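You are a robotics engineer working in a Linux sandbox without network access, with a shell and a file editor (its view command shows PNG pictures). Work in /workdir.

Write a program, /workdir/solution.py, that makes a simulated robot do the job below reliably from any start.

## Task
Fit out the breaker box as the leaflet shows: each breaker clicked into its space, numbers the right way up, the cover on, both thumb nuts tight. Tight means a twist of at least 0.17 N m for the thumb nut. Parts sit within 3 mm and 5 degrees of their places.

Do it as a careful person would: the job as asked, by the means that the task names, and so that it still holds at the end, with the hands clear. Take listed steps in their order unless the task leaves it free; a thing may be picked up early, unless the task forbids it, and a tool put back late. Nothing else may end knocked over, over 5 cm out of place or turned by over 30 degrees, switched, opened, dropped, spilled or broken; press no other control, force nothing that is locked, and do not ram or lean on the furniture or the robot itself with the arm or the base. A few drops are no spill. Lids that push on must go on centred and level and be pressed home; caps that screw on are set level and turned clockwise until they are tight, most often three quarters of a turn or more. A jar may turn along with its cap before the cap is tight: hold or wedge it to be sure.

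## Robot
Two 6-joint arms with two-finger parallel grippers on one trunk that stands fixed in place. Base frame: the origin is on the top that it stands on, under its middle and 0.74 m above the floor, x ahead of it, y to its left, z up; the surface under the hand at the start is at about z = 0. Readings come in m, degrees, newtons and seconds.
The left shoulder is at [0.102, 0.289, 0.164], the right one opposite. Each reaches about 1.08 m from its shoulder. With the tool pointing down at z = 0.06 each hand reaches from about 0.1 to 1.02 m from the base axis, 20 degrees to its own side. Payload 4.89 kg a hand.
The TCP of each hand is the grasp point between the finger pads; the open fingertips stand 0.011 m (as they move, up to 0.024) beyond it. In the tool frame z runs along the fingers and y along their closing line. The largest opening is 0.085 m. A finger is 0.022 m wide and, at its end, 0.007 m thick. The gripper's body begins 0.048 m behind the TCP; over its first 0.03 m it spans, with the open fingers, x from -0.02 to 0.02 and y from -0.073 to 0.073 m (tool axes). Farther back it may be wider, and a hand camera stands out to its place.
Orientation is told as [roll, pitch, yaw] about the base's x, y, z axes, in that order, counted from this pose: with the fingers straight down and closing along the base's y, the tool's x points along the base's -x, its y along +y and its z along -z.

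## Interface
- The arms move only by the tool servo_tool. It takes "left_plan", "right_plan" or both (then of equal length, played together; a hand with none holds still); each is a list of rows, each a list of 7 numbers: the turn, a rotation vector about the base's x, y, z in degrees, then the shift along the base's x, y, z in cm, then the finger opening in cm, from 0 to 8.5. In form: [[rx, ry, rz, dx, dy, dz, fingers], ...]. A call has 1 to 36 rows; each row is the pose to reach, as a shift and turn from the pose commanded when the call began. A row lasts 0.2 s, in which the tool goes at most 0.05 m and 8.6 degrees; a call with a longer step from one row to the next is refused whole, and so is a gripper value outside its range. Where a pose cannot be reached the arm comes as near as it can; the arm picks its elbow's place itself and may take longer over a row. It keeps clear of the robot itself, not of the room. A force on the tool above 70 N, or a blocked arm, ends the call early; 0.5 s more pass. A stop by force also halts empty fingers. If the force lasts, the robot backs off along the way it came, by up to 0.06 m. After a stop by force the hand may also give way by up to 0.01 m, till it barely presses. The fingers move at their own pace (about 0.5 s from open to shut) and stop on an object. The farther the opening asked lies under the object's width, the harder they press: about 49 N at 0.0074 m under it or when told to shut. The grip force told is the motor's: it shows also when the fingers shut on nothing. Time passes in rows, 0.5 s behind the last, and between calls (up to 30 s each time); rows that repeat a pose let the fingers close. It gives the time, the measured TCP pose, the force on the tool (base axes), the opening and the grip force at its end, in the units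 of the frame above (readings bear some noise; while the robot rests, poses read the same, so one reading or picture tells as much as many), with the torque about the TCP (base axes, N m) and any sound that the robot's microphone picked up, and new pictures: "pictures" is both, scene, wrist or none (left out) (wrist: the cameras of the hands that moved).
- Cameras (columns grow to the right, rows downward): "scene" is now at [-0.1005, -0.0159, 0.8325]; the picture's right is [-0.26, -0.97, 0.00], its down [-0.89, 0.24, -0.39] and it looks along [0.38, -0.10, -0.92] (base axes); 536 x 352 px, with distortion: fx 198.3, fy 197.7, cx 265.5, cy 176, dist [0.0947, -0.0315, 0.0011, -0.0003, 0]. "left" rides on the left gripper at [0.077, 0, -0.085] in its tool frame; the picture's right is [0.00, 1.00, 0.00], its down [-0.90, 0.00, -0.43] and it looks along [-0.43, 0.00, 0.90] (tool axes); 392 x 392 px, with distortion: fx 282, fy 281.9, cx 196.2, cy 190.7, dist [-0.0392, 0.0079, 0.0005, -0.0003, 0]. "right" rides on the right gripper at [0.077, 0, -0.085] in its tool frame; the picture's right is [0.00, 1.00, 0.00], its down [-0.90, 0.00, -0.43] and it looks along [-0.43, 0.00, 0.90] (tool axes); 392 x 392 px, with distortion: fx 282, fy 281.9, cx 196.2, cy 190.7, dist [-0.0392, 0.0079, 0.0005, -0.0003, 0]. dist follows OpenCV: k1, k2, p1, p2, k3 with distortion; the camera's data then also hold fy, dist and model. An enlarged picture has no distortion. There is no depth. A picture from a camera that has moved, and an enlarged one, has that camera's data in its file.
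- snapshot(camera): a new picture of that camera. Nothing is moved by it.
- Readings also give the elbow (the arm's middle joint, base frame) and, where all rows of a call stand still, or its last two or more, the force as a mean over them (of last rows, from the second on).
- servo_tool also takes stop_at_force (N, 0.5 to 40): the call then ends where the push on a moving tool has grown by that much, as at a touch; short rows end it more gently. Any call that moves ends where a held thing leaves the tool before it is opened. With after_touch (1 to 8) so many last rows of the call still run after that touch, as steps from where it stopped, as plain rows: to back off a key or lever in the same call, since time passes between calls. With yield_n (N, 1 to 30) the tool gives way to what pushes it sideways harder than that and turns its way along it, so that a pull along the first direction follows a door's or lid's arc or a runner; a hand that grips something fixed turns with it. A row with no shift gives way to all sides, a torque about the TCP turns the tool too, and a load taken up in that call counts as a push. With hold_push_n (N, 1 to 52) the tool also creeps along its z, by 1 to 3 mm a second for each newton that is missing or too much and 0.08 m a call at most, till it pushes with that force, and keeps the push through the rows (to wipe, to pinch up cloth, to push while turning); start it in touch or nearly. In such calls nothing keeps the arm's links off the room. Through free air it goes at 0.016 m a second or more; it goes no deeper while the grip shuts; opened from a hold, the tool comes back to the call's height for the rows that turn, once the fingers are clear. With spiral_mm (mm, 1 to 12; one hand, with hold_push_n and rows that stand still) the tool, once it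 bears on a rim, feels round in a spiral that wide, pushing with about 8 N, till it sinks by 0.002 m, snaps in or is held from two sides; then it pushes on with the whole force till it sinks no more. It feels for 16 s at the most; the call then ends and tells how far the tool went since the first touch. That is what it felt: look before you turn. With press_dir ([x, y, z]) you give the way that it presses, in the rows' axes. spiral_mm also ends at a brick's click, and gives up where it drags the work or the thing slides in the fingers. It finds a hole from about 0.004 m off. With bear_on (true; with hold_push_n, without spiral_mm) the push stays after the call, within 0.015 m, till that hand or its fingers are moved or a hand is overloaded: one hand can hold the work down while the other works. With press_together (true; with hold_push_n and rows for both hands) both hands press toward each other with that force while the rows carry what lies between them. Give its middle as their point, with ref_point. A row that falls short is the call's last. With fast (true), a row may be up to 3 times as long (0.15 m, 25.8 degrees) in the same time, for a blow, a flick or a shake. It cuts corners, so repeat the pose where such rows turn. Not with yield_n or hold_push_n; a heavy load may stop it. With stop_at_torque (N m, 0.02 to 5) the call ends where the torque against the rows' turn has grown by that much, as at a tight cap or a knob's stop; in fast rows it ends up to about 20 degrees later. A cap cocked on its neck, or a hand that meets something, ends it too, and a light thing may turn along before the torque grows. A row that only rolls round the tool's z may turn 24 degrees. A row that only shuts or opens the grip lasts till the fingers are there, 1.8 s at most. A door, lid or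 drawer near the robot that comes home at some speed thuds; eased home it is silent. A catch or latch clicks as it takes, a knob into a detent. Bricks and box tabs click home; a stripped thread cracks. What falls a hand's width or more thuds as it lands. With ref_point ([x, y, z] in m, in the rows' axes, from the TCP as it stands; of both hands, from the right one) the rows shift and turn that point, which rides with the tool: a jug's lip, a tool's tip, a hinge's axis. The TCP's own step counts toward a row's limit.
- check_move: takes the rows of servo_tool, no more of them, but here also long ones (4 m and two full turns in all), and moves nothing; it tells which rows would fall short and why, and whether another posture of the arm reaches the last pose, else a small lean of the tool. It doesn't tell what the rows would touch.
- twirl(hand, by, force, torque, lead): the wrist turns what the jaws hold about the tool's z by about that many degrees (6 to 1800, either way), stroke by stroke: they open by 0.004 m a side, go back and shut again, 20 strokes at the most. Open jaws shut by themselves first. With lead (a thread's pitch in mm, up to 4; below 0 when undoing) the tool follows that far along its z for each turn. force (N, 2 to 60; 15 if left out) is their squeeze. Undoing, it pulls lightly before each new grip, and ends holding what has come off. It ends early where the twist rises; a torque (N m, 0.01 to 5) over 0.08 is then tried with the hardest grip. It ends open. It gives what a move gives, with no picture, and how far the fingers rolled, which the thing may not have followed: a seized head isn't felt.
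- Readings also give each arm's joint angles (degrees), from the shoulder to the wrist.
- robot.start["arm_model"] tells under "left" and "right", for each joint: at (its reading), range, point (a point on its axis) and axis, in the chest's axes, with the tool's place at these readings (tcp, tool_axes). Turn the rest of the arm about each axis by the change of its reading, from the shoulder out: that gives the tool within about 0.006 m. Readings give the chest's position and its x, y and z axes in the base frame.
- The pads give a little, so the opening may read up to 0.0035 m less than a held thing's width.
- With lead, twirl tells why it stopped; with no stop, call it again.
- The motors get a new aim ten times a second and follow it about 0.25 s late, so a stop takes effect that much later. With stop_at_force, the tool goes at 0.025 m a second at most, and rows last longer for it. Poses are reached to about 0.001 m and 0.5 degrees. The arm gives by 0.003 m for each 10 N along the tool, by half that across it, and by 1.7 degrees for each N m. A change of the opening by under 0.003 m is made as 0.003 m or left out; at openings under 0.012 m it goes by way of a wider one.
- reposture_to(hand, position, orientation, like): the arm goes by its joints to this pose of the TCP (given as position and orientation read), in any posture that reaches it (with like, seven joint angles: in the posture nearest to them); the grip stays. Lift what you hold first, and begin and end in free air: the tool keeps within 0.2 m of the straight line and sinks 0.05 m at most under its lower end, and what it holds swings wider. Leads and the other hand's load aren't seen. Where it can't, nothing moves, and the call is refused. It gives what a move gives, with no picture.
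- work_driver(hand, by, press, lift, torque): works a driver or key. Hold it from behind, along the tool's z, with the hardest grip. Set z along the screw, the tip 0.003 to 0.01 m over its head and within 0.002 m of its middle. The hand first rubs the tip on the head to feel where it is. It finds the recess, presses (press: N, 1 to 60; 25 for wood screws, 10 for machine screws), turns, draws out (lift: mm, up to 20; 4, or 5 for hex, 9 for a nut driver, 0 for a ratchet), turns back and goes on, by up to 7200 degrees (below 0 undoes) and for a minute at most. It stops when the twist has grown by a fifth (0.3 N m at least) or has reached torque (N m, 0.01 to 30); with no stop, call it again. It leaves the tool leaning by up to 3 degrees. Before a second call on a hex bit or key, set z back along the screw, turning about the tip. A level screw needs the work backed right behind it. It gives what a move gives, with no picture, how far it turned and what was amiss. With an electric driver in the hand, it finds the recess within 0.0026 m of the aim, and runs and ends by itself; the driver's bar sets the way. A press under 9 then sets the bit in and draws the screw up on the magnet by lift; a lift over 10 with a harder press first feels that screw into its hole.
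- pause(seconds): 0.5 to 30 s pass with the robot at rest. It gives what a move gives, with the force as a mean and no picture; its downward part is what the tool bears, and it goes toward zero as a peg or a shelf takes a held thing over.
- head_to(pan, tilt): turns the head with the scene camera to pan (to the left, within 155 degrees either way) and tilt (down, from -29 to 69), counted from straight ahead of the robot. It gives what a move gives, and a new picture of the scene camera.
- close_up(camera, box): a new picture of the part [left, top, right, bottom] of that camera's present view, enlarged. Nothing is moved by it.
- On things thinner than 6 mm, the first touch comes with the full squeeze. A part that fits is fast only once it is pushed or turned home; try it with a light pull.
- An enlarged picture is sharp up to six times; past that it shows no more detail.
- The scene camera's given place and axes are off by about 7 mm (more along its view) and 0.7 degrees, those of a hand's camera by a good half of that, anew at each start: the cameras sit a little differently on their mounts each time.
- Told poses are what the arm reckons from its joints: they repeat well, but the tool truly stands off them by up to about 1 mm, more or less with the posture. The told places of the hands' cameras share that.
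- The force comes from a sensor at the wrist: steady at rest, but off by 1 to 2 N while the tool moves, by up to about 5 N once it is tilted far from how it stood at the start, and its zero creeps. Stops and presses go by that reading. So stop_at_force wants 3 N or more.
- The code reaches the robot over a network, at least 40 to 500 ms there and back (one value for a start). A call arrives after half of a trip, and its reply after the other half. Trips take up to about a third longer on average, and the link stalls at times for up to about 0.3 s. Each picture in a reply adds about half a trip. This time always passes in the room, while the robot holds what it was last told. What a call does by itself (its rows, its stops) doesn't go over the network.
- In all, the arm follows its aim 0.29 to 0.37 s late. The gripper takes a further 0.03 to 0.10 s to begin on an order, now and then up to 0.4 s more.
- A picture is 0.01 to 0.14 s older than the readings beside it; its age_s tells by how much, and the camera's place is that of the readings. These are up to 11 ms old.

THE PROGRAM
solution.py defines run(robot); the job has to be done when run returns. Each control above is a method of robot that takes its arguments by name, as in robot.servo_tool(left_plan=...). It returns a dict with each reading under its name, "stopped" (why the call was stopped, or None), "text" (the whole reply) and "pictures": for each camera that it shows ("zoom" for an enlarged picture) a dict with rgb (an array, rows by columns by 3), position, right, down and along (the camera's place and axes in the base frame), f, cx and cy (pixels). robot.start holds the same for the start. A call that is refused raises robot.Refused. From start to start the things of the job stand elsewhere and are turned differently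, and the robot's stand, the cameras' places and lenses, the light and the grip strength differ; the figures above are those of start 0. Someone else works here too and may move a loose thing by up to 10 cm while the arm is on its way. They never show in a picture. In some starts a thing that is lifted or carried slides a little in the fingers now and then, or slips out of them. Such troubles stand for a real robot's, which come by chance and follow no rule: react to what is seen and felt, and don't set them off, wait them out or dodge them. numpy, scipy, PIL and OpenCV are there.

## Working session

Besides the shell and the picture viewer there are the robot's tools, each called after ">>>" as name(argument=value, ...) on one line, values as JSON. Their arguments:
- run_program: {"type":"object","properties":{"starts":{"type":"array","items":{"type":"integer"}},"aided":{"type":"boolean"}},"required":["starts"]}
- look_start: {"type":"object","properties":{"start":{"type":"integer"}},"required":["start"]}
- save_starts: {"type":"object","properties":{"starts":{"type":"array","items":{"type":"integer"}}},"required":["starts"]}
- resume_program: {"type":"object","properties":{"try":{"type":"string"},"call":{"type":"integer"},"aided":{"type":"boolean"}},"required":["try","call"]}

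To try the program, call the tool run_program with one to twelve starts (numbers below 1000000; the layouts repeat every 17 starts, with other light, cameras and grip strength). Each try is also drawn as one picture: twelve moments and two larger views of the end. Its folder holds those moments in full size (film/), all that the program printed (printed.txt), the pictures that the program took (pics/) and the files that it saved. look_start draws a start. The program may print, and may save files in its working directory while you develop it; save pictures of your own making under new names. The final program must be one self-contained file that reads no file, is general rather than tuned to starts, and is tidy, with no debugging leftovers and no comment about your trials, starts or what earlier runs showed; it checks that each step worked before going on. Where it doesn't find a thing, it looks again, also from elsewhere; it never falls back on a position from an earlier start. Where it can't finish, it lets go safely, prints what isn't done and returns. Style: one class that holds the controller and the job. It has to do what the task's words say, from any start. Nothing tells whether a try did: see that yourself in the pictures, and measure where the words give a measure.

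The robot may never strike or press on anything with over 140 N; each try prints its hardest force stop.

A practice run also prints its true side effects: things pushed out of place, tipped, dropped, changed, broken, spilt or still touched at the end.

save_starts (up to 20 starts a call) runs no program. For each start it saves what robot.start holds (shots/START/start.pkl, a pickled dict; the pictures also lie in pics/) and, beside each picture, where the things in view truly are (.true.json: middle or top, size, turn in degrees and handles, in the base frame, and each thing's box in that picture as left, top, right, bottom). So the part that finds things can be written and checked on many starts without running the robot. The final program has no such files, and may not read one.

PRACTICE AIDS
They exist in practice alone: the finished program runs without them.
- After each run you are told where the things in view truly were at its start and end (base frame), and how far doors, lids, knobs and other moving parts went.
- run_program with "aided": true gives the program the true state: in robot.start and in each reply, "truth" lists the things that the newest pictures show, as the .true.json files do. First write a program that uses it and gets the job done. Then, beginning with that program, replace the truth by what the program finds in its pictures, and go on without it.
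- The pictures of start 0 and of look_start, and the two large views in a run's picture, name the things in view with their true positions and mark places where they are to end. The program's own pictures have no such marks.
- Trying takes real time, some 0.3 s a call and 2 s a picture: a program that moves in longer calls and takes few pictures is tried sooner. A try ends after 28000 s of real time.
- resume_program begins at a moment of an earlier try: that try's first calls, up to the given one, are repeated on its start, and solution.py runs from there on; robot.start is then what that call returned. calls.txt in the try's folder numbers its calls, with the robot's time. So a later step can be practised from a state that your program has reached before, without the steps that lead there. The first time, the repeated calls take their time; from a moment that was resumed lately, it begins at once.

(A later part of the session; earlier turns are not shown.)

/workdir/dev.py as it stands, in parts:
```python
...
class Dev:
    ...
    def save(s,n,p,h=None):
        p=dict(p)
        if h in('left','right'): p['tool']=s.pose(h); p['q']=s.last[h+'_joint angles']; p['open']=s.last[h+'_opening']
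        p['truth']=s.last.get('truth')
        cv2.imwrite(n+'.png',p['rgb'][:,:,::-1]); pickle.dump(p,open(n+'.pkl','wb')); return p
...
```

View /workdir/runs/038_start345/film.png

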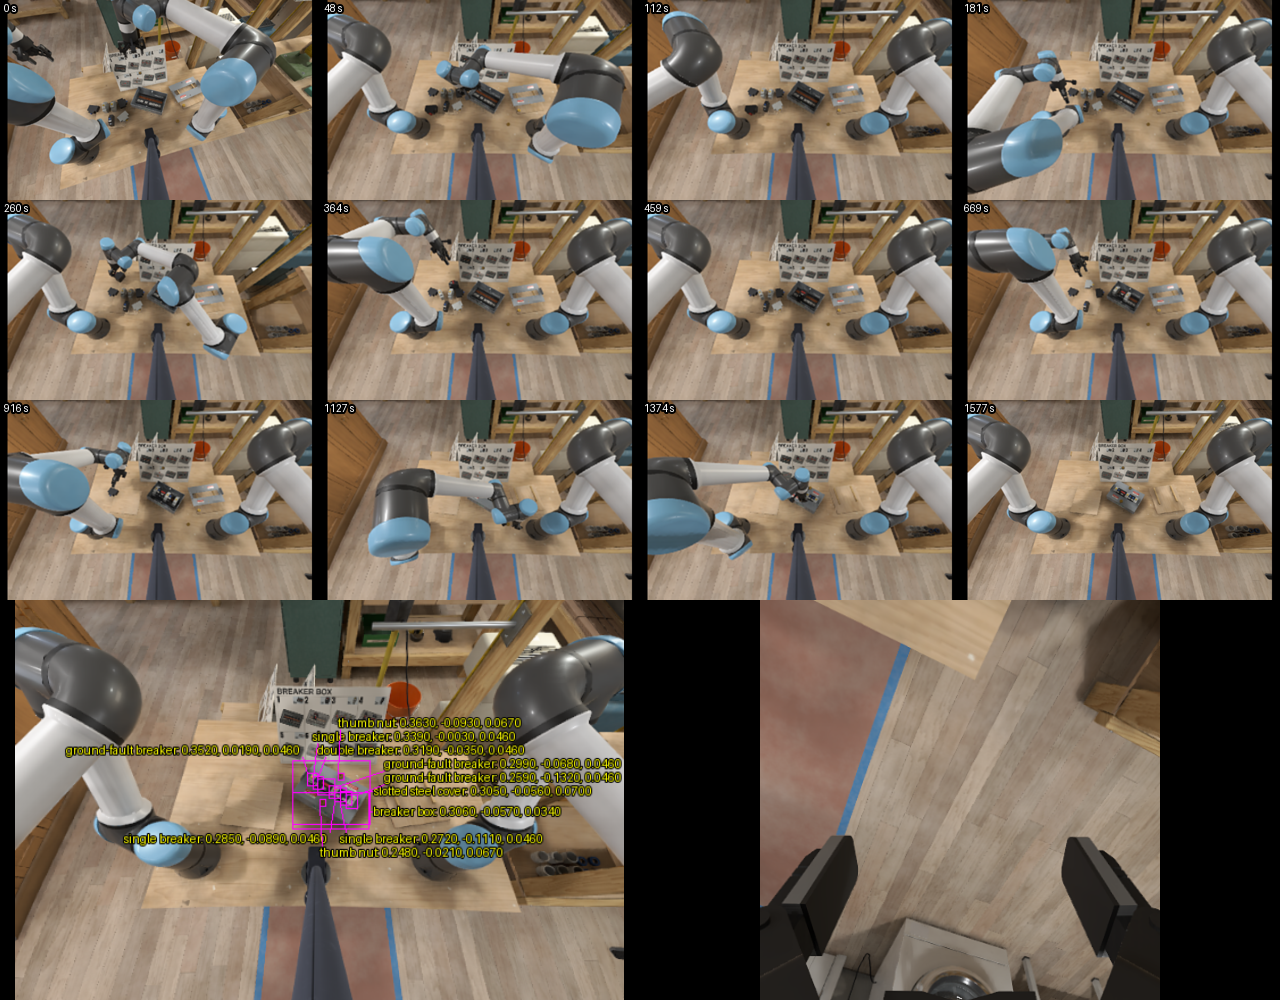

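>>> run_program(starts=[355,356,357,358,359,360,361,362,363,364,365,366], aided=false)

```text
start 355: the program ran to its end; ended at 1432 s after 450 calls; force stops 0; side effects: none; picture: runs/039_start355/film.png
truly, at the start (base frame, m): breaker box middle [0.278, 0.049, 0.034], turned -77.0 degrees; slotted steel cover middle [0.333, -0.274, 0.036], turned -92.0 degrees; ground-fault breaker middle [0.232, 0.265, 0.044], turned -91.0 degrees; single breaker middle [0.417, 0.464, 0.018], turned 35.0 degrees; ground-fault breaker middle [0.345, 0.371, 0.044], turned -91.0 degrees; single breaker middle [0.367, 0.257, 0.021], turned 158.0 degrees; single breaker middle [0.245, 0.326, 0.021], turned -2.0 degrees; ground-fault breaker middle [0.343, 0.313, 0.044], turned -91.0 degrees; thumb nut middle [0.15, -0.188, 0.008], turned 109.0 degrees; thumb nut middle [0.215, -0.333, 0.017], turned -120.0 degrees; cover board middle [0.303, -0.274, 0.012], turned -92.0 degrees; work light cord middle [0.819, -0.336, 0.052]; leaflet middle [0.551, 0.051, 0.133], turned -91.0 degrees
truly, at the end (base frame, m): breaker box middle [0.277, 0.05, 0.034], turned -78.0 degrees; slotted steel cover middle [0.276, 0.05, 0.07], turned -78.0 degrees; ground-fault breaker middle [0.258, 0.137, 0.046], turned -78.0 degrees; single breaker middle [0.285, 0.012, 0.046], turned -77.0 degrees; double breaker middle [0.271, 0.074, 0.046], turned -78.0 degrees; ground-fault breaker middle [0.279, 0.037, 0.046], turned -78.0 degrees; single breaker middle [0.29, -0.012, 0.046], turned -78.0 degrees; single breaker middle [0.263, 0.112, 0.046], turned -78.0 degrees; ground-fault breaker middle [0.296, -0.037, 0.046], turned -78.0 degrees; thumb nut middle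 [0.343, 0.064, 0.067], turned 155.0 degrees; thumb nut middle [0.21, 0.035, 0.067], turned -80.0 degrees
Trouble: the double has slipped out.
Trouble: the single has slipped out.
Trouble: the single has slipped out.
Done: the breakers have clicked in, the cover is on and both nuts are tight.

start 356: the program ran to its end; ended at 1336 s after 508 calls; force stops 0; side effects: none; picture: runs/039_start356/film.png
truly, at the start (base frame, m): breaker box middle [0.304, -0.029, 0.034], turned -105.0 degrees; slotted steel cover middle [0.347, -0.369, 0.036], turned -92.0 degrees; ground-fault breaker middle [0.225, 0.163, 0.044], turned -88.0 degrees; single breaker middle [0.332, 0.367, 0.019], turned 92.0 degrees; double breaker middle [0.149, 0.295, 0.03], turned -178.0 degrees; ground-fault breaker middle [0.295, 0.286, 0.021], turned 144.0 degrees; single breaker middle [0.41, 0.17, 0.018], turned 2.0 degrees; single breaker middle [0.222, 0.225, 0.044], turned -88.0 degrees; ground-fault breaker middle [0.333, 0.218, 0.044], turned -88.0 degrees; thumb nut middle [0.147, -0.319, 0.008], turned -102.0 degrees; leaflet middle [0.56, -0.05, 0.133], turned -90.0 degrees
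truly, at the end (base frame, m): breaker box middle [0.304, -0.029, 0.034], turned -105.0 degrees; slotted steel cover middle [0.305, -0.029, 0.07], turned -105.0 degrees; ground-fault breaker middle [0.327, 0.057, 0.046], turned -105.0 degrees; single breaker middle [0.288, -0.09, 0.046], turned -105.0 degrees; double breaker middle [0.311, -0.004, 0.046], turned -105.0 degrees; ground-fault breaker middle [0.282, -0.115, 0.046], turned -104.0 degrees; single breaker middle [0.295, -0.066, 0.046], turned -104.0 degrees; single breaker middle [0.32, 0.033, 0.046], turned -105.0 degrees; ground-fault breaker middle [0.301, -0.041, 0.046], turned -105.0 degrees; thumb nut middle [0.239, -0.011, 0.067], turned 122.0 degrees; thumb nut middle [0.37, -0.046, 0.067], turned -95.0 degrees
Trouble: the double has been moved.
Trouble: the right arm doesn't reach the nut that way.
Trouble: the right arm doesn't reach the nut that way.
Trouble: the right arm fell short of its aim.
Trouble: the right arm doesn't reach the nut that way.
Done: the breakers have clicked in, the cover is on and both nuts are tight.

start 357: the program ran to its end; ended at 1505 s after 502 calls; force stops 0; side effects: none; picture: runs/039_start357/film.png
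truly, at the start (base frame, m): breaker box middle [0.256, -0.09, 0.034], turned -87.0 degrees; slotted steel cover middle [0.298, -0.455, 0.036], turned -95.0 degrees; ground-fault breaker middle [0.156, 0.144, 0.044], turned -93.0 degrees; single breaker middle [0.343, 0.349, 0.017], turned 55.0 degrees; double breaker middle [0.156, 0.287, 0.034], turned 166.0 degrees; ground-fault breaker middle [0.285, 0.269, 0.021], turned 39.0 degrees; single breaker middle [0.341, 0.132, 0.018], turned -3.0 degrees; single breaker middle [0.132, 0.212, 0.021], turned 140.0 degrees; ground-fault breaker middle [0.269, 0.189, 0.044], turned -93.0 degrees; thumb nut middle [0.122, -0.283, 0.008], turned 161.0 degrees; leaflet middle [0.51, -0.1, 0.133], turned -90.0 degrees
truly, at the end (base frame, m): breaker box middle [0.255, -0.089, 0.034], turned -87.0 degrees; slotted steel cover middle [0.256, -0.088, 0.07], turned -87.0 degrees; ground-fault breaker middle [0.256, -0.101, 0.046], turned -87.0 degrees; single breaker middle [0.259, -0.152, 0.046], turned -87.0 degrees; double breaker middle [0.254, -0.063, 0.046], turned -87.0 degrees; ground-fault breaker middle [0.26, -0.177, 0.046], turned -87.0 degrees; single breaker middle [0.257, -0.127, 0.046], turned -86.0 degrees; single breaker middle [0.251, -0.025, 0.046], turned -87.0 degrees; ground-fault breaker middle [0.25, 0.0, 0.046], turned -86.0 degrees; thumb nut middle [0.323, -0.085, 0.067], turned 171.0 degrees; thumb nut middle [0.187, -0.092, 0.067], turned 147.0 degrees
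Trouble: the double has slipped out.
Trouble: the double has slipped out.
Trouble: the ground-fault has slipped out.
Done: the breakers have clicked in, the cover is on and both nuts are tight.

start 358: the program ran to its end; ended at 1351 s after 425 calls; force stops 0; side effects: none; picture: runs/039_start358/film.png
truly, at the start (base frame, m): breaker box middle [0.262, -0.005, 0.034], turned 38.0 degrees; slotted steel cover middle [0.334, -0.343, 0.036], turned -85.0 degrees; ground-fault breaker middle [0.199, 0.206, 0.021], turned -108.0 degrees; single breaker middle [0.309, 0.437, 0.018], turned 95.0 degrees; ground-fault breaker middle [0.366, 0.389, 0.021], turned 84.0 degrees; single breaker middle [0.34, 0.224, 0.044], turned -90.0 degrees; single breaker middle [0.207, 0.291, 0.021], turned 120.0 degrees; ground-fault breaker middle [0.427, 0.296, 0.017], turned 0.0 degrees; thumb nut middle [0.022, -0.204, 0.008], turned 52.0 degrees; leaflet middle [0.56, 0.0, 0.133], turned -90.0 degrees; breaker board middle [0.285, 0.31, 0.005], turned -90.0 degrees
truly, at the end (base frame, m): breaker box middle [0.261, -0.006, 0.034], turned 37.0 degrees; slotted steel cover middle [0.261, -0.006, 0.07], turned 37.0 degrees; ground-fault breaker middle [0.332, 0.048, 0.046], turned 37.0 degrees; single breaker middle [0.291, 0.017, 0.046], turned 37.0 degrees; double breaker middle [0.241, -0.021, 0.046], turned 37.0 degrees; ground-fault breaker middle [0.271, 0.002, 0.046], turned 37.0 degrees; single breaker middle [0.21, -0.044, 0.046], turned 37.0 degrees; single breaker middle [0.312, 0.033, 0.046], turned 37.0 degrees; ground-fault breaker middle [0.19, -0.059, 0.046], turned 37.0 degrees; thumb nut middle [0.22, 0.049, 0.067],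 turned 80.0 degrees; thumb nut middle [0.302, -0.06, 0.067], turned -144.0 degrees
Done: the breakers have clicked in, the cover is on and both nuts are tight.

start 359: the program ran to its end; ended at 1336 s after 429 calls; force stops 0; side effects: none; picture: runs/039_start359/film.png
truly, at the start (base frame, m): breaker box middle [0.278, -0.056, 0.034], turned -153.0 degrees; slotted steel cover middle [0.342, -0.345, 0.036], turned -92.0 degrees; ground-fault breaker middle [0.23, 0.18, 0.044], turned -90.0 degrees; single breaker middle [0.413, 0.404, 0.012], turned -73.0 degrees; double breaker middle [0.255, 0.348, 0.034], turned 90.0 degrees; ground-fault breaker middle [0.362, 0.281, 0.021], turned -72.0 degrees; single breaker middle [0.316, 0.138, 0.019], turned -90.0 degrees; single breaker middle [0.24, 0.255, 0.021], turned 106.0 degrees; ground-fault breaker middle [0.34, 0.231, 0.044], turned -90.0 degrees; thumb nut middle [0.15, -0.249, 0.008], turned 6.0 degrees; thumb nut middle [0.198, -0.41, 0.017], turned 160.0 degrees; leaflet middle [0.546, 0.0, 0.133], turned -90.0 degrees; cover board middle [0.312, -0.344, 0.012], turned -92.0 degrees
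truly, at the end (base frame, m): breaker box middle [0.277, -0.057, 0.034], turned -152.0 degrees; slotted steel cover middle [0.277, -0.058, 0.07], turned -152.0 degrees; ground-fault breaker middle [0.356, -0.015, 0.046], turned -152.0 degrees; single breaker middle [0.243, -0.074, 0.046], turned -152.0 degrees; double breaker middle [0.299, -0.045, 0.046], turned -152.0 degrees; ground-fault breaker middle [0.198, -0.098, 0.046], turned -152.0 degrees; single breaker middle [0.333, -0.027, 0.046], turned -152.0 degrees; single breaker middle [0.221, -0.086, 0.046], turned -152.0 degrees; ground-fault breaker middle [0.266, -0.063, 0.046], turned -152.0 degrees; thumb nut middle [0.309, -0.117, 0.067], turned 17.0 degrees; thumb nut middle [0.245, 0.003, 0.067], turned 48.0 degrees
Done: the breakers have clicked in, the cover is on and both nuts are tight.

start 360: the program ran to its end; ended at 1467 s after 430 calls; force stops 0; side effects: none; picture: runs/039_start360/film.png
truly, at the start (base frame, m): breaker box middle [0.264, -0.023, 0.034], turned 144.0 degrees; slotted steel cover middle [0.331, -0.344, 0.036], turned -101.0 degrees; ground-fault breaker middle [0.24, 0.171, 0.044], turned -84.0 degrees; single breaker middle [0.331, 0.348, 0.044], turned -84.0 degrees; ground-fault breaker middle [0.337, 0.291, 0.044], turned -84.0 degrees; single breaker middle [0.384, 0.172, 0.021], turned -74.0 degrees; single breaker middle [0.233, 0.232, 0.044], turned -84.0 degrees; ground-fault breaker middle [0.344, 0.234, 0.044], turned -84.0 degrees; thumb nut middle [0.211, -0.225, 0.017], turned 149.0 degrees; thumb nut middle [0.199, -0.342, 0.017], turned -32.0 degrees; leaflet middle [0.56, -0.05, 0.133], turned -90.0 degrees; cover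 board middle [0.302, -0.338, 0.012], turned -101.0 degrees; breaker board middle [0.286, 0.257, 0.005], turned -84.0 degrees; work light cord middle [0.819, -0.436, 0.052]
truly, at the end (base frame, m): breaker box middle [0.263, -0.023, 0.034], turned 144.0 degrees; slotted steel cover middle [0.264, -0.022, 0.07], turned 144.0 degrees; ground-fault breaker middle [0.192, 0.03, 0.046], turned 144.0 degrees; single breaker middle [0.314, -0.061, 0.046], turned 144.0 degrees; double breaker middle [0.284, -0.038, 0.046], turned 144.0 degrees; ground-fault breaker middle [0.253, -0.016, 0.046], turned 144.0 degrees; single breaker middle [0.212, 0.014, 0.046], turned 144.0 degrees; single breaker middle [0.233, -0.001, 0.046], turned 144.0 degrees; ground-fault breaker middle [0.335, -0.076, 0.046], turned 144.0 degrees; thumb nut middle [0.304, 0.032, 0.067], turned 57.0 degrees; thumb nut middle [0.223, -0.078, 0.067], turned 0.0 degrees
Trouble: the double has slipped out.
Trouble: the single has slipped out.
Trouble: the single has slipped out.
Done: the breakers have clicked in, the cover is on and both nuts are tight.

start 361: the program ran to its end; ended at 1225 s after 446 calls; force stops 0; side effects: none; picture: runs/039_start361/film.png
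truly, at the start (base frame, m): breaker box middle [0.294, -0.018, 0.034], turned -17.0 degrees; slotted steel cover middle [0.35, -0.355, 0.036], turned -94.0 degrees; ground-fault breaker middle [0.262, 0.184, 0.021], turned 44.0 degrees; single breaker middle [0.426, 0.385, 0.016], turned 35.0 degrees; double breaker middle [0.223, 0.352, 0.034], turned 101.0 degrees; ground-fault breaker middle [0.412, 0.291, 0.018], turned 0.0 degrees; single breaker middle [0.34, 0.174, 0.044], turned -90.0 degrees; single breaker middle [0.23, 0.242, 0.044], turned -90.0 degrees; ground-fault breaker middle [0.417, 0.214, 0.018], turned 0.0 degrees; thumb nut middle [0.153, -0.281, 0.008], turned 57.0 degrees; thumb nut middle [0.197, -0.304, 0.011], turned 21.0 degrees; leaflet middle [0.56, -0.05, 0.133], turned -90.0 degrees; breaker board middle [0.285, 0.26, 0.005], turned -90.0 degrees
truly, at the end (base frame, m): breaker box middle [0.292, -0.018, 0.034], turned -17.0 degrees; slotted steel cover middle [0.292, -0.018, 0.07], turned -17.0 degrees; ground-fault breaker middle [0.304, -0.022, 0.046], turned -17.0 degrees; single breaker middle [0.353, -0.037, 0.046], turned -17.0 degrees; double breaker middle [0.268, -0.011, 0.046], turned -17.0 degrees; ground-fault breaker middle [0.207, 0.008, 0.046], turned -17.0 degrees; single breaker middle [0.231, 0.001, 0.046], turned -17.0 degrees; single breaker middle [0.329, -0.029, 0.046], turned -17.0 degrees; ground-fault breaker middle [0.377, -0.044, 0.046], turned -17.0 degrees; thumb nut middle [0.312, 0.047, 0.067], turned 88.0 degrees; thumb nut middle [0.272, -0.083, 0.067], turned -21.0 degrees
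Done: the breakers have clicked in, the cover is on and both nuts are tight.

start 362: the program ran to its end; ended at 1346 s after 445 calls; force stops 0; side effects: none; picture: runs/039_start362/film.png
truly, at the start (base frame, m): breaker box middle [0.306, -0.058, 0.034], turned -122.0 degrees; slotted steel cover middle [0.335, -0.382, 0.036], turned -80.0 degrees; ground-fault breaker middle [0.219, 0.157, 0.021], turned -96.0 degrees; single breaker middle [0.342, 0.373, 0.018], turned 84.0 degrees; ground-fault breaker middle [0.331, 0.277, 0.044], turned -96.0 degrees; single breaker middle [0.343, 0.149, 0.021], turned -110.0 degrees; single breaker middle [0.216, 0.243, 0.044], turned -96.0 degrees; ground-fault breaker middle [0.324, 0.22, 0.044], turned -96.0 degrees; thumb nut middle [0.197, -0.31, 0.017], turned -129.0 degrees; thumb nut middle [0.09, -0.221, 0.008], turned -146.0 degrees; leaflet middle [0.56, -0.05, 0.133], turned -90.0 degrees
truly, at the end (base frame, m): breaker box middle [0.306, -0.058, 0.034], turned -122.0 degrees; slotted steel cover middle [0.306, -0.058, 0.07], turned -122.0 degrees; ground-fault breaker middle [0.259, -0.133, 0.046], turned -122.0 degrees; single breaker middle [0.272, -0.111, 0.046], turned -122.0 degrees; double breaker middle [0.319, -0.036, 0.046], turned -122.0 degrees; ground-fault breaker middle [0.353, 0.018, 0.046], turned -122.0 degrees; single breaker middle [0.286, -0.09, 0.046], turned -122.0 degrees; single breaker middle [0.339, -0.004, 0.046], turned -122.0 degrees; ground-fault breaker middle [0.299, -0.068, 0.046], turned -122.0 degrees; thumb nut middle [0.248, -0.022, 0.067], turned -92.0 degrees; thumb nut middle [0.363, -0.093, 0.067], turned -124.0 degrees
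Trouble: the left arm doesn't reach the double that way.
Trouble: the left arm doesn't reach the double that way.
Done: the breakers have clicked in, the cover is on and both nuts are tight.

start 363: the program ran to its end; ended at 1820 s after 625 calls; force stops 0; side effects: none; picture: runs/039_start363/film.png
truly, at the start (base frame, m): breaker box middle [0.287, -0.083, 0.034], turned -9.0 degrees; slotted steel cover middle [0.332, -0.356, 0.036], turned -87.0 degrees; ground-fault breaker middle [0.249, 0.133, 0.017], turned -90.0 degrees; single breaker middle [0.347, 0.394, 0.017], turned 90.0 degrees; double breaker middle [0.205, 0.339, 0.034], turned 134.0 degrees; ground-fault breaker middle [0.426, 0.31, 0.012], turned -39.0 degrees; single breaker middle [0.423, 0.17, 0.013], turned -1.0 degrees; single breaker middle [0.202, 0.256, 0.021], turned -180.0 degrees; ground-fault breaker middle [0.374, 0.219, 0.021], turned 90.0 degrees; thumb nut middle [0.106, -0.271, 0.008], turned 89.0 degrees; leaflet middle [0.56, -0.05, 0.133], turned -90.0 degrees; breaker board middle [0.285, 0.26, 0.005], turned -90.0 degrees
truly, at the end (base frame, m): breaker box middle [0.286, -0.082, 0.034], turned -9.0 degrees; slotted steel cover middle [0.286, -0.083, 0.07], turned -9.0 degrees; ground-fault breaker middle [0.298, -0.084, 0.046], turned -9.0 degrees; single breaker middle [0.323, -0.089, 0.046], turned -9.0 degrees; double breaker middle [0.261, -0.078, 0.046], turned -9.0 degrees; ground-fault breaker middle [0.198, -0.068, 0.046], turned -9.0 degrees; single breaker middle [0.348, -0.093, 0.046], turned -9.0 degrees; single breaker middle [0.223, -0.072, 0.046], turned -9.0 degrees; ground-fault breaker middle [0.374, -0.097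, 0.046], turned -9.0 degrees; thumb nut middle [0.275, -0.15, 0.067], turned 39.0 degrees; thumb nut middle [0.297, -0.015, 0.067], turned 79.0 degrees
Trouble: the ground-fault has slipped out.
Trouble: the single has slipped out.
Trouble: the single has slipped out.
Trouble: the single has slipped out.
Done: the breakers have clicked in, the cover is on and both nuts are tight.

start 364: the program ran to its end; ended at 1578 s after 589 calls; force stops 0; side effects: none; picture: runs/039_start364/film.png
truly, at the start (base frame, m): breaker box middle [0.266, -0.07, 0.034], turned 31.0 degrees; slotted steel cover middle [0.348, -0.375, 0.036], turned -90.0 degrees; ground-fault breaker middle [0.244, 0.146, 0.018], turned -92.0 degrees; single breaker middle [0.354, 0.375, 0.021], turned 84.0 degrees; ground-fault breaker middle [0.329, 0.303, 0.044], turned -88.0 degrees; single breaker middle [0.351, 0.174, 0.021], turned -44.0 degrees; single breaker middle [0.224, 0.264, 0.021], turned -2.0 degrees; ground-fault breaker middle [0.332, 0.245, 0.044], turned -88.0 degrees; thumb nut middle [0.159, -0.256, 0.008], turned -131.0 degrees; thumb nut middle [0.097, -0.281, 0.008], turned 133.0 degrees; leaflet middle [0.551, 0.014, 0.133], turned -90.0 degrees; breaker board middle [0.275, 0.272, 0.005], turned -88.0 degrees
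truly, at the end (base frame, m): breaker box middle [0.265, -0.07, 0.034], turned 31.0 degrees; slotted steel cover middle [0.265, -0.07, 0.07], turned 31.0 degrees; ground-fault breaker middle [0.276, -0.063, 0.046], turned 31.0 degrees; single breaker middle [0.32, -0.037, 0.046], turned 31.0 degrees; double breaker middle [0.243, -0.083, 0.046], turned 31.0 degrees; ground-fault breaker middle [0.189, -0.115, 0.046], turned 31.0 degrees; single breaker middle [0.298, -0.05, 0.046], turned 31.0 degrees; single breaker middle [0.211, -0.102, 0.046], turned 31.0 degrees; ground-fault breaker middle [0.341, -0.024, 0.046], turned 31.0 degrees; thumb nut middle [0.23, -0.011, 0.067], turned -118.0 degrees; thumb nut middle [0.3, -0.128, 0.067], turned 114.0 degrees
Trouble: the left arm doesn't reach the double that way.
Trouble: the left arm doesn't reach the double that way.
Trouble: the ground-fault has slipped out.
Trouble: the ground-fault has slipped out.
Trouble: the single has slipped out.
Trouble: the single has slipped out.
Done: the breakers have clicked in, the cover is on and both nuts are tight.

start 365: the program ran to its end; ended at 1318 s after 423 calls; force stops 0; side effects: none; picture: runs/039_start365/film.png
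truly, at the start (base frame, m): breaker box middle [0.248, -0.122, 0.034], turned 113.0 degrees; slotted steel cover middle [0.285, -0.431, 0.036], turned -101.0 degrees; ground-fault breaker middle [0.154, 0.107, 0.044], turned -92.0 degrees; single breaker middle [0.229, 0.305, 0.019], turned 88.0 degrees; ground-fault breaker middle [0.268, 0.211, 0.044], turned -92.0 degrees; single breaker middle [0.329, 0.088, 0.019], turned -2.0 degrees; single breaker middle [0.156, 0.169, 0.044], turned -92.0 degrees; ground-fault breaker middle [0.259, 0.14, 0.021], turned -174.0 degrees; thumb nut middle [0.09, -0.306, 0.008], turned 116.0 degrees; cover board middle [0.256, -0.425, 0.012], turned -101.0 degrees; work light cord middle [0.769, -0.486, 0.052]
truly, at the end (base frame, m): breaker box middle [0.248, -0.123, 0.034], turned 113.0 degrees; slotted steel cover middle [0.249, -0.123, 0.07], turned 113.0 degrees; ground-fault breaker middle [0.283, -0.205, 0.046], turned 113.0 degrees; single breaker middle [0.223, -0.065, 0.046], turned 113.0 degrees; double breaker middle [0.258, -0.146, 0.046], turned 113.0 degrees; ground-fault breaker middle [0.243, -0.111, 0.046], turned 113.0 degrees; single breaker middle [0.233, -0.088, 0.046], turned 113.0 degrees; single breaker middle [0.273, -0.181, 0.046], turned 113.0 degrees; ground-fault breaker middle [0.213, -0.041, 0.046], turned 113.0 degrees; thumb nut middle [0.31, -0.096, 0.067], turned -66.0 degrees; thumb nut middle [0.185, -0.15, 0.067], turned -85.0 degrees
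Done: the breakers have clicked in, the cover is on and both nuts are tight.

start 366: the program ran to its end; ended at 1169 s after 365 calls; force stops 0; side effects: none; picture: runs/039_start366/film.png
truly, at the start (base frame, m): breaker box middle [0.278, -0.032, 0.034], turned -26.0 degrees; slotted steel cover middle [0.325, -0.404, 0.036], turned -93.0 degrees; ground-fault breaker middle [0.244, 0.197, 0.044], turned -85.0 degrees; single breaker middle [0.372, 0.372, 0.021], turned 43.0 degrees; double breaker middle [0.228, 0.338, 0.034], turned 63.0 degrees; ground-fault breaker middle [0.344, 0.315, 0.044], turned -85.0 degrees; single breaker middle [0.432, 0.251, 0.016], turned 5.0 degrees; single breaker middle [0.238, 0.258, 0.044], turned -85.0 degrees; ground-fault breaker middle [0.349, 0.257, 0.044], turned -85.0 degrees; thumb nut middle [0.186, -0.293, 0.017], turned -32.0 degrees; thumb nut middle [0.076, -0.291, 0.008], turned -39.0 degrees; leaflet middle [0.554, -0.073, 0.133], turned -91.0 degrees; breaker board middle [0.292, 0.281, 0.005], turned -85.0 degrees
truly, at the end (base frame, m): breaker box middle [0.277, -0.032, 0.034], turned -26.0 degrees; slotted steel cover middle [0.277, -0.031, 0.07], turned -26.0 degrees; ground-fault breaker middle [0.357, -0.071, 0.046], turned -26.0 degrees; single breaker middle [0.334, -0.06, 0.046], turned -26.0 degrees; double breaker middle [0.254, -0.021, 0.046], turned -26.0 degrees; ground-fault breaker middle [0.197, 0.008, 0.046], turned -26.0 degrees; single breaker middle [0.311, -0.049, 0.046], turned -26.0 degrees; single breaker middle [0.22, -0.004, 0.046], turned -26.0 degrees; ground-fault breaker middle [0.289, -0.037, 0.046], turned -26.0 degrees; thumb nut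 middle [0.307, 0.029, 0.067], turned 5.0 degrees; thumb nut middle [0.247, -0.093, 0.067], turned -62.0 degrees
Done: the breakers have clicked in, the cover is on and both nuts are tight.
```

```bash
cd /workdir && cmp solution.py tmp/solution_038.py && echo same && wc -l solution.py && ls && ls tmp | head -80 && ls tries 2>/dev/null | tail -30
```

```text
same
1883 solution.py
__pycache__
build.py
dev.py
hooks.py
job.py
mont.py
off.py
pics
runs
shots
solution.py
src
start0
tmp
a.png
b.png
ba.py
boxfit.pkl
brkfit.pkl
c.png
cal.pkl
chk23.py
chk37.py
chk38.py
e1.py
e10.py
e11.py
e12.py
e13.py
e14.py
e15.py
e2.py
e3.py
e4.py
e5.py
e6.py
e7.py
e8.py
e9.py
e_bar.py
e_box.py
e_brk.py
e_close.py
e_head.py
e_leaf.py
e_nut.py
e_plan.py
e_print.py
e_print2.py
e_print3.py
e_print4.py
e_print5.py
e_print6.py
e_print7.py
e_print8.py
e_rim.py
e_route.py
e_self.py
e_self2.py
e_why.py
ed1.py
ed2.py
ed3.py
ed30.py
ed31.py
ed32.py
ed33.py
ed34.py
ed35.py
ed4.py
ed40.py
ed5.py
ed50.py
ed51.py
ed6.py
frozen
hov0.pkl
hov1.pkl
job_old.py
lay.py
leaf.png
lg.sh
lst.py
m.png
m1.png
m2.png
m343.png
m343b.png
mbox.py
mbox2.py
mbrk.py
mcov.py
meas.py
mkcal.py
```

```bash
cd /workdir && ls runs | tail -8 && cat tmp/chk38.py && ls runs/$(ls runs | tail -1) | head -30
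```

```text
039_start359
039_start360
039_start361
039_start362
039_start363
039_start364
039_start365
039_start366
import numpy as np
D={
343:"262 -22 144|c 263 -21 144|g 334 -75 144|s 232 1 144|d 283 -37 143|g 191 31 144|s 211 16 144|s 314 -60 144|g 252 -15 144|n 222 -77 0|n 303 33 0",
344:"293 -18 -17|c 293 -19 -17|g 305 -22 -17|s 354 -37 -16|d 269 -11 -17|g 208 8 -16|s 232 0 -17|s 329 -29 -17|g 378 -44 -17|n 313 47 0|n 273 -83 0",
345:"306 -57 -122|c 305 -56 -122|g 259 -132 -122|s 272 -111 -122|d 319 -35 -122|g 352 19 -122|s 285 -89 -122|s 339 -3 -122|g 299 -68 -122|n 248 -21 0|n 363 -93 0",
346:"286 -83 -9|c 286 -82 -9|g 299 -85 -9|s 349 -93 -9|d 261 -78 -9|g 199 -68 -9|s 224 -72 -9|s 324 -89 -9|g 374 -97 -9|n 275 -150 0|n 297 -16 0",
347:"266 -69 31|c 266 -70 30|g 342 -24 31|s 320 -37 31|d 244 -82 31|g 189 -115 31|s 298 -50 31|s 211 -102 31|g 277 -63 31|n 231 -11 0|n 300 -128 0",
348:"247 -123 113|c 248 -124 114|g 242 -111 113|s 222 -64 113|d 257 -146 113|g 283 -204 113|s 232 -88 113|s 272 -181 113|g 212 -41 113|n 310 -96 0|n 185 -150 0",
349:"278 -31 -26|c 277 -32 -26|g 358 -70 -26|s 312 -48 -26|d 255 -20 -26|g 198 7 -26|s 335 -59 -26|s 221 -4 -26|g 289 -37 -26|n 308 30 0|n 248 -93 0",
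350:"290 -21 -162|c 290 -21 -163|g 205 -48 -162|s 229 -40 -162|d 314 -13 -162|g 375 6 -162|s 254 -32 -162|s 351 -2 -162|g 278 -25 -162|n 311 -86 0|n 270 44 0",
351:"271 -22 -167|c 271 -21 -167|g 259 -25 -167|s 210 -36 -167|d 296 -16 -167|g 358 -2 -167|s 234 -30 -167|s 333 -7 -167|g 185 -42 -167|n 287 -88 0|n 256 44 0",
352:"270 -55 162|c 270 -55 162|g 186 -28 162|s 234 -44 163|d 294 -63 162|g 355 -83 162|s 210 -36 162|s 331 -75 163|g 258 -51 162|n 249 -120 0|n 291 9 0",
353:"312 43 5|c 313 43 5|g 325 44 6|s 376 49 6|d 287 41 5|g 401 51 5|s 350 47 5|s 249 37 5|g 224 35 6|n 319 -25 0|n 306 111 0",
354:"307 8 169|c 306 8 169|g 295 11 169|s 370 -4 169|d 332 3 169|g 395 -8 169|s 270 15 169|s 245 20 169|g 220 25 169|n 294 -59 0|n 320 75 0"}
P={'c':[(0,0)],'d':[(-25.4,0)],'g':[(-88.9,0),(12.7,0),(88.9,0)],'s':[(-63.5,0),(38.1,0),(63.5,0)],'n':[(0,68),(0,-68)]}
for s,t in D.items():
    p=t.split('|'); bx,by,a=map(float,p[0].split()); c,sn=np.cos(np.radians(a)),np.sin(np.radians(a)); E=[];A=[];used=set()
    for q in p[1:]:
        k,x,y,w=q.split(); x,y=float(x)-bx,float(y)-by; l=np.array([c*x+sn*y,-sn*x+c*y]); d=np.linalg.norm(np.array(P[k])-l,axis=1)
        E.append(d.min()); used.add((k,d.argmin()))
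        if k!='n': A.append(abs((float(w)-a+180)%360-180))
    print(s,'places filled',len(used),'worst mm %.1f'%max(E),'worst deg',max(A))
calls.txt
film
film.png
pics
printed.txt
solution.py
```

```bash
cd /workdir && for d in runs/039_*; do cmp -s $d/solution.py solution.py && echo -n "$d same | "; tail -1 $d/printed.txt; done; ls -la runs/039_start366; tail -30 runs/039_start366/printed.txt; python3 -m pyflakes solution.py 2>&1 | head; grep -n "open(\|pickle\|truth\|imwrite" solution.py | head
```

```text
runs/039_start355 same | Done: the breakers have clicked in, the cover is on and both nuts are tight.
runs/039_start356 same | Done: the breakers have clicked in, the cover is on and both nuts are tight.
runs/039_start357 same | Done: the breakers have clicked in, the cover is on and both nuts are tight.
runs/039_start358 same | Done: the breakers have clicked in, the cover is on and both nuts are tight.
runs/039_start359 same | Done: the breakers have clicked in, the cover is on and both nuts are tight.
runs/039_start360 same | Done: the breakers have clicked in, the cover is on and both nuts are tight.
runs/039_start361 same | Done: the breakers have clicked in, the cover is on and both nuts are tight.
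runs/039_start362 same | Done: the breakers have clicked in, the cover is on and both nuts are tight.
runs/039_start363 same | Done: the breakers have clicked in, the cover is on and both nuts are tight.
runs/039_start364 same | Done: the breakers have clicked in, the cover is on and both nuts are tight.
runs/039_start365 same | Done: the breakers have clicked in, the cover is on and both nuts are tight.
runs/039_start366 same | Done: the breakers have clicked in, the cover is on and both nuts are tight.
total 1736
drwxr-xr-x   4 agent agent    4096 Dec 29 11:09 .
drwxr-xr-x 181 agent agent    4096 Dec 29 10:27 ..
-rw-r--r--   1 agent agent    8002 Jan  1  1970 calls.txt
drwxr-xr-x   2 agent agent    4096 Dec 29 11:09 film
-rw-r--r--   1 agent agent 1630164 Jan  1  1970 film.png
drwxr-xr-x   2 agent agent   12288 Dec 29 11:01 pics
-rw-r--r--   1 agent agent      77 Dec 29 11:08 printed.txt
-rw-r--r--   1 agent agent  109885 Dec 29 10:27 solution.py
Done: the breakers have clicked in, the cover is on and both nuts are tight.
python3.13: No module named pyflakes
```

View /workdir/runs/039_start364/film.png

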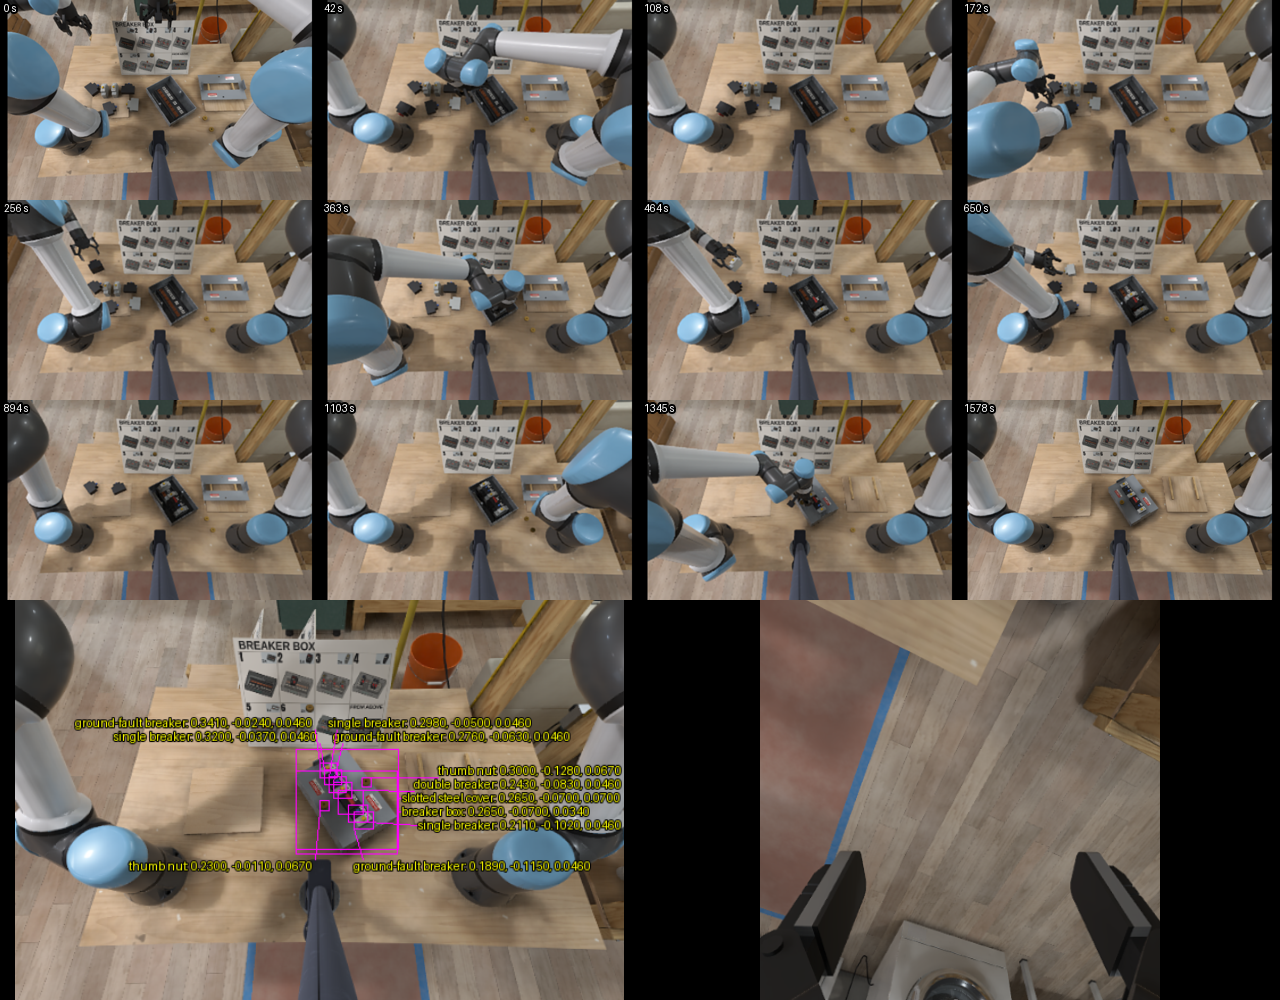

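```bash
cd /workdir && ls runs/039_start355/film && python3 -c "
from PIL import Image, ImageDraw
import glob
fs=sorted(glob.glob('runs/039_*/film.png'))
for k in range(3):
    W=Image.new('RGB',(1920,1200))
    for i,f in enumerate(fs[4*k:4*k+4]):
        im=Image.open(f).crop((0,600,640,1000)).resize((960,600),Image.LANCZOS)
        ImageDraw.Draw(im).text((30,10),f.split('/')[1],fill=(255,255,255))
        W.paste(im,((i%2)*960,(i//2)*600))
    W.save(f'tmp/end39_{k}.png')
"
```

```text
00_0s.png
01_47s.png
02_90s.png
03_152s.png
04_215s.png
05_291s.png
06_411s.png
07_511s.png
08_729s.png
09_1041s.png
10_1208s.png
11_1432s.png
```

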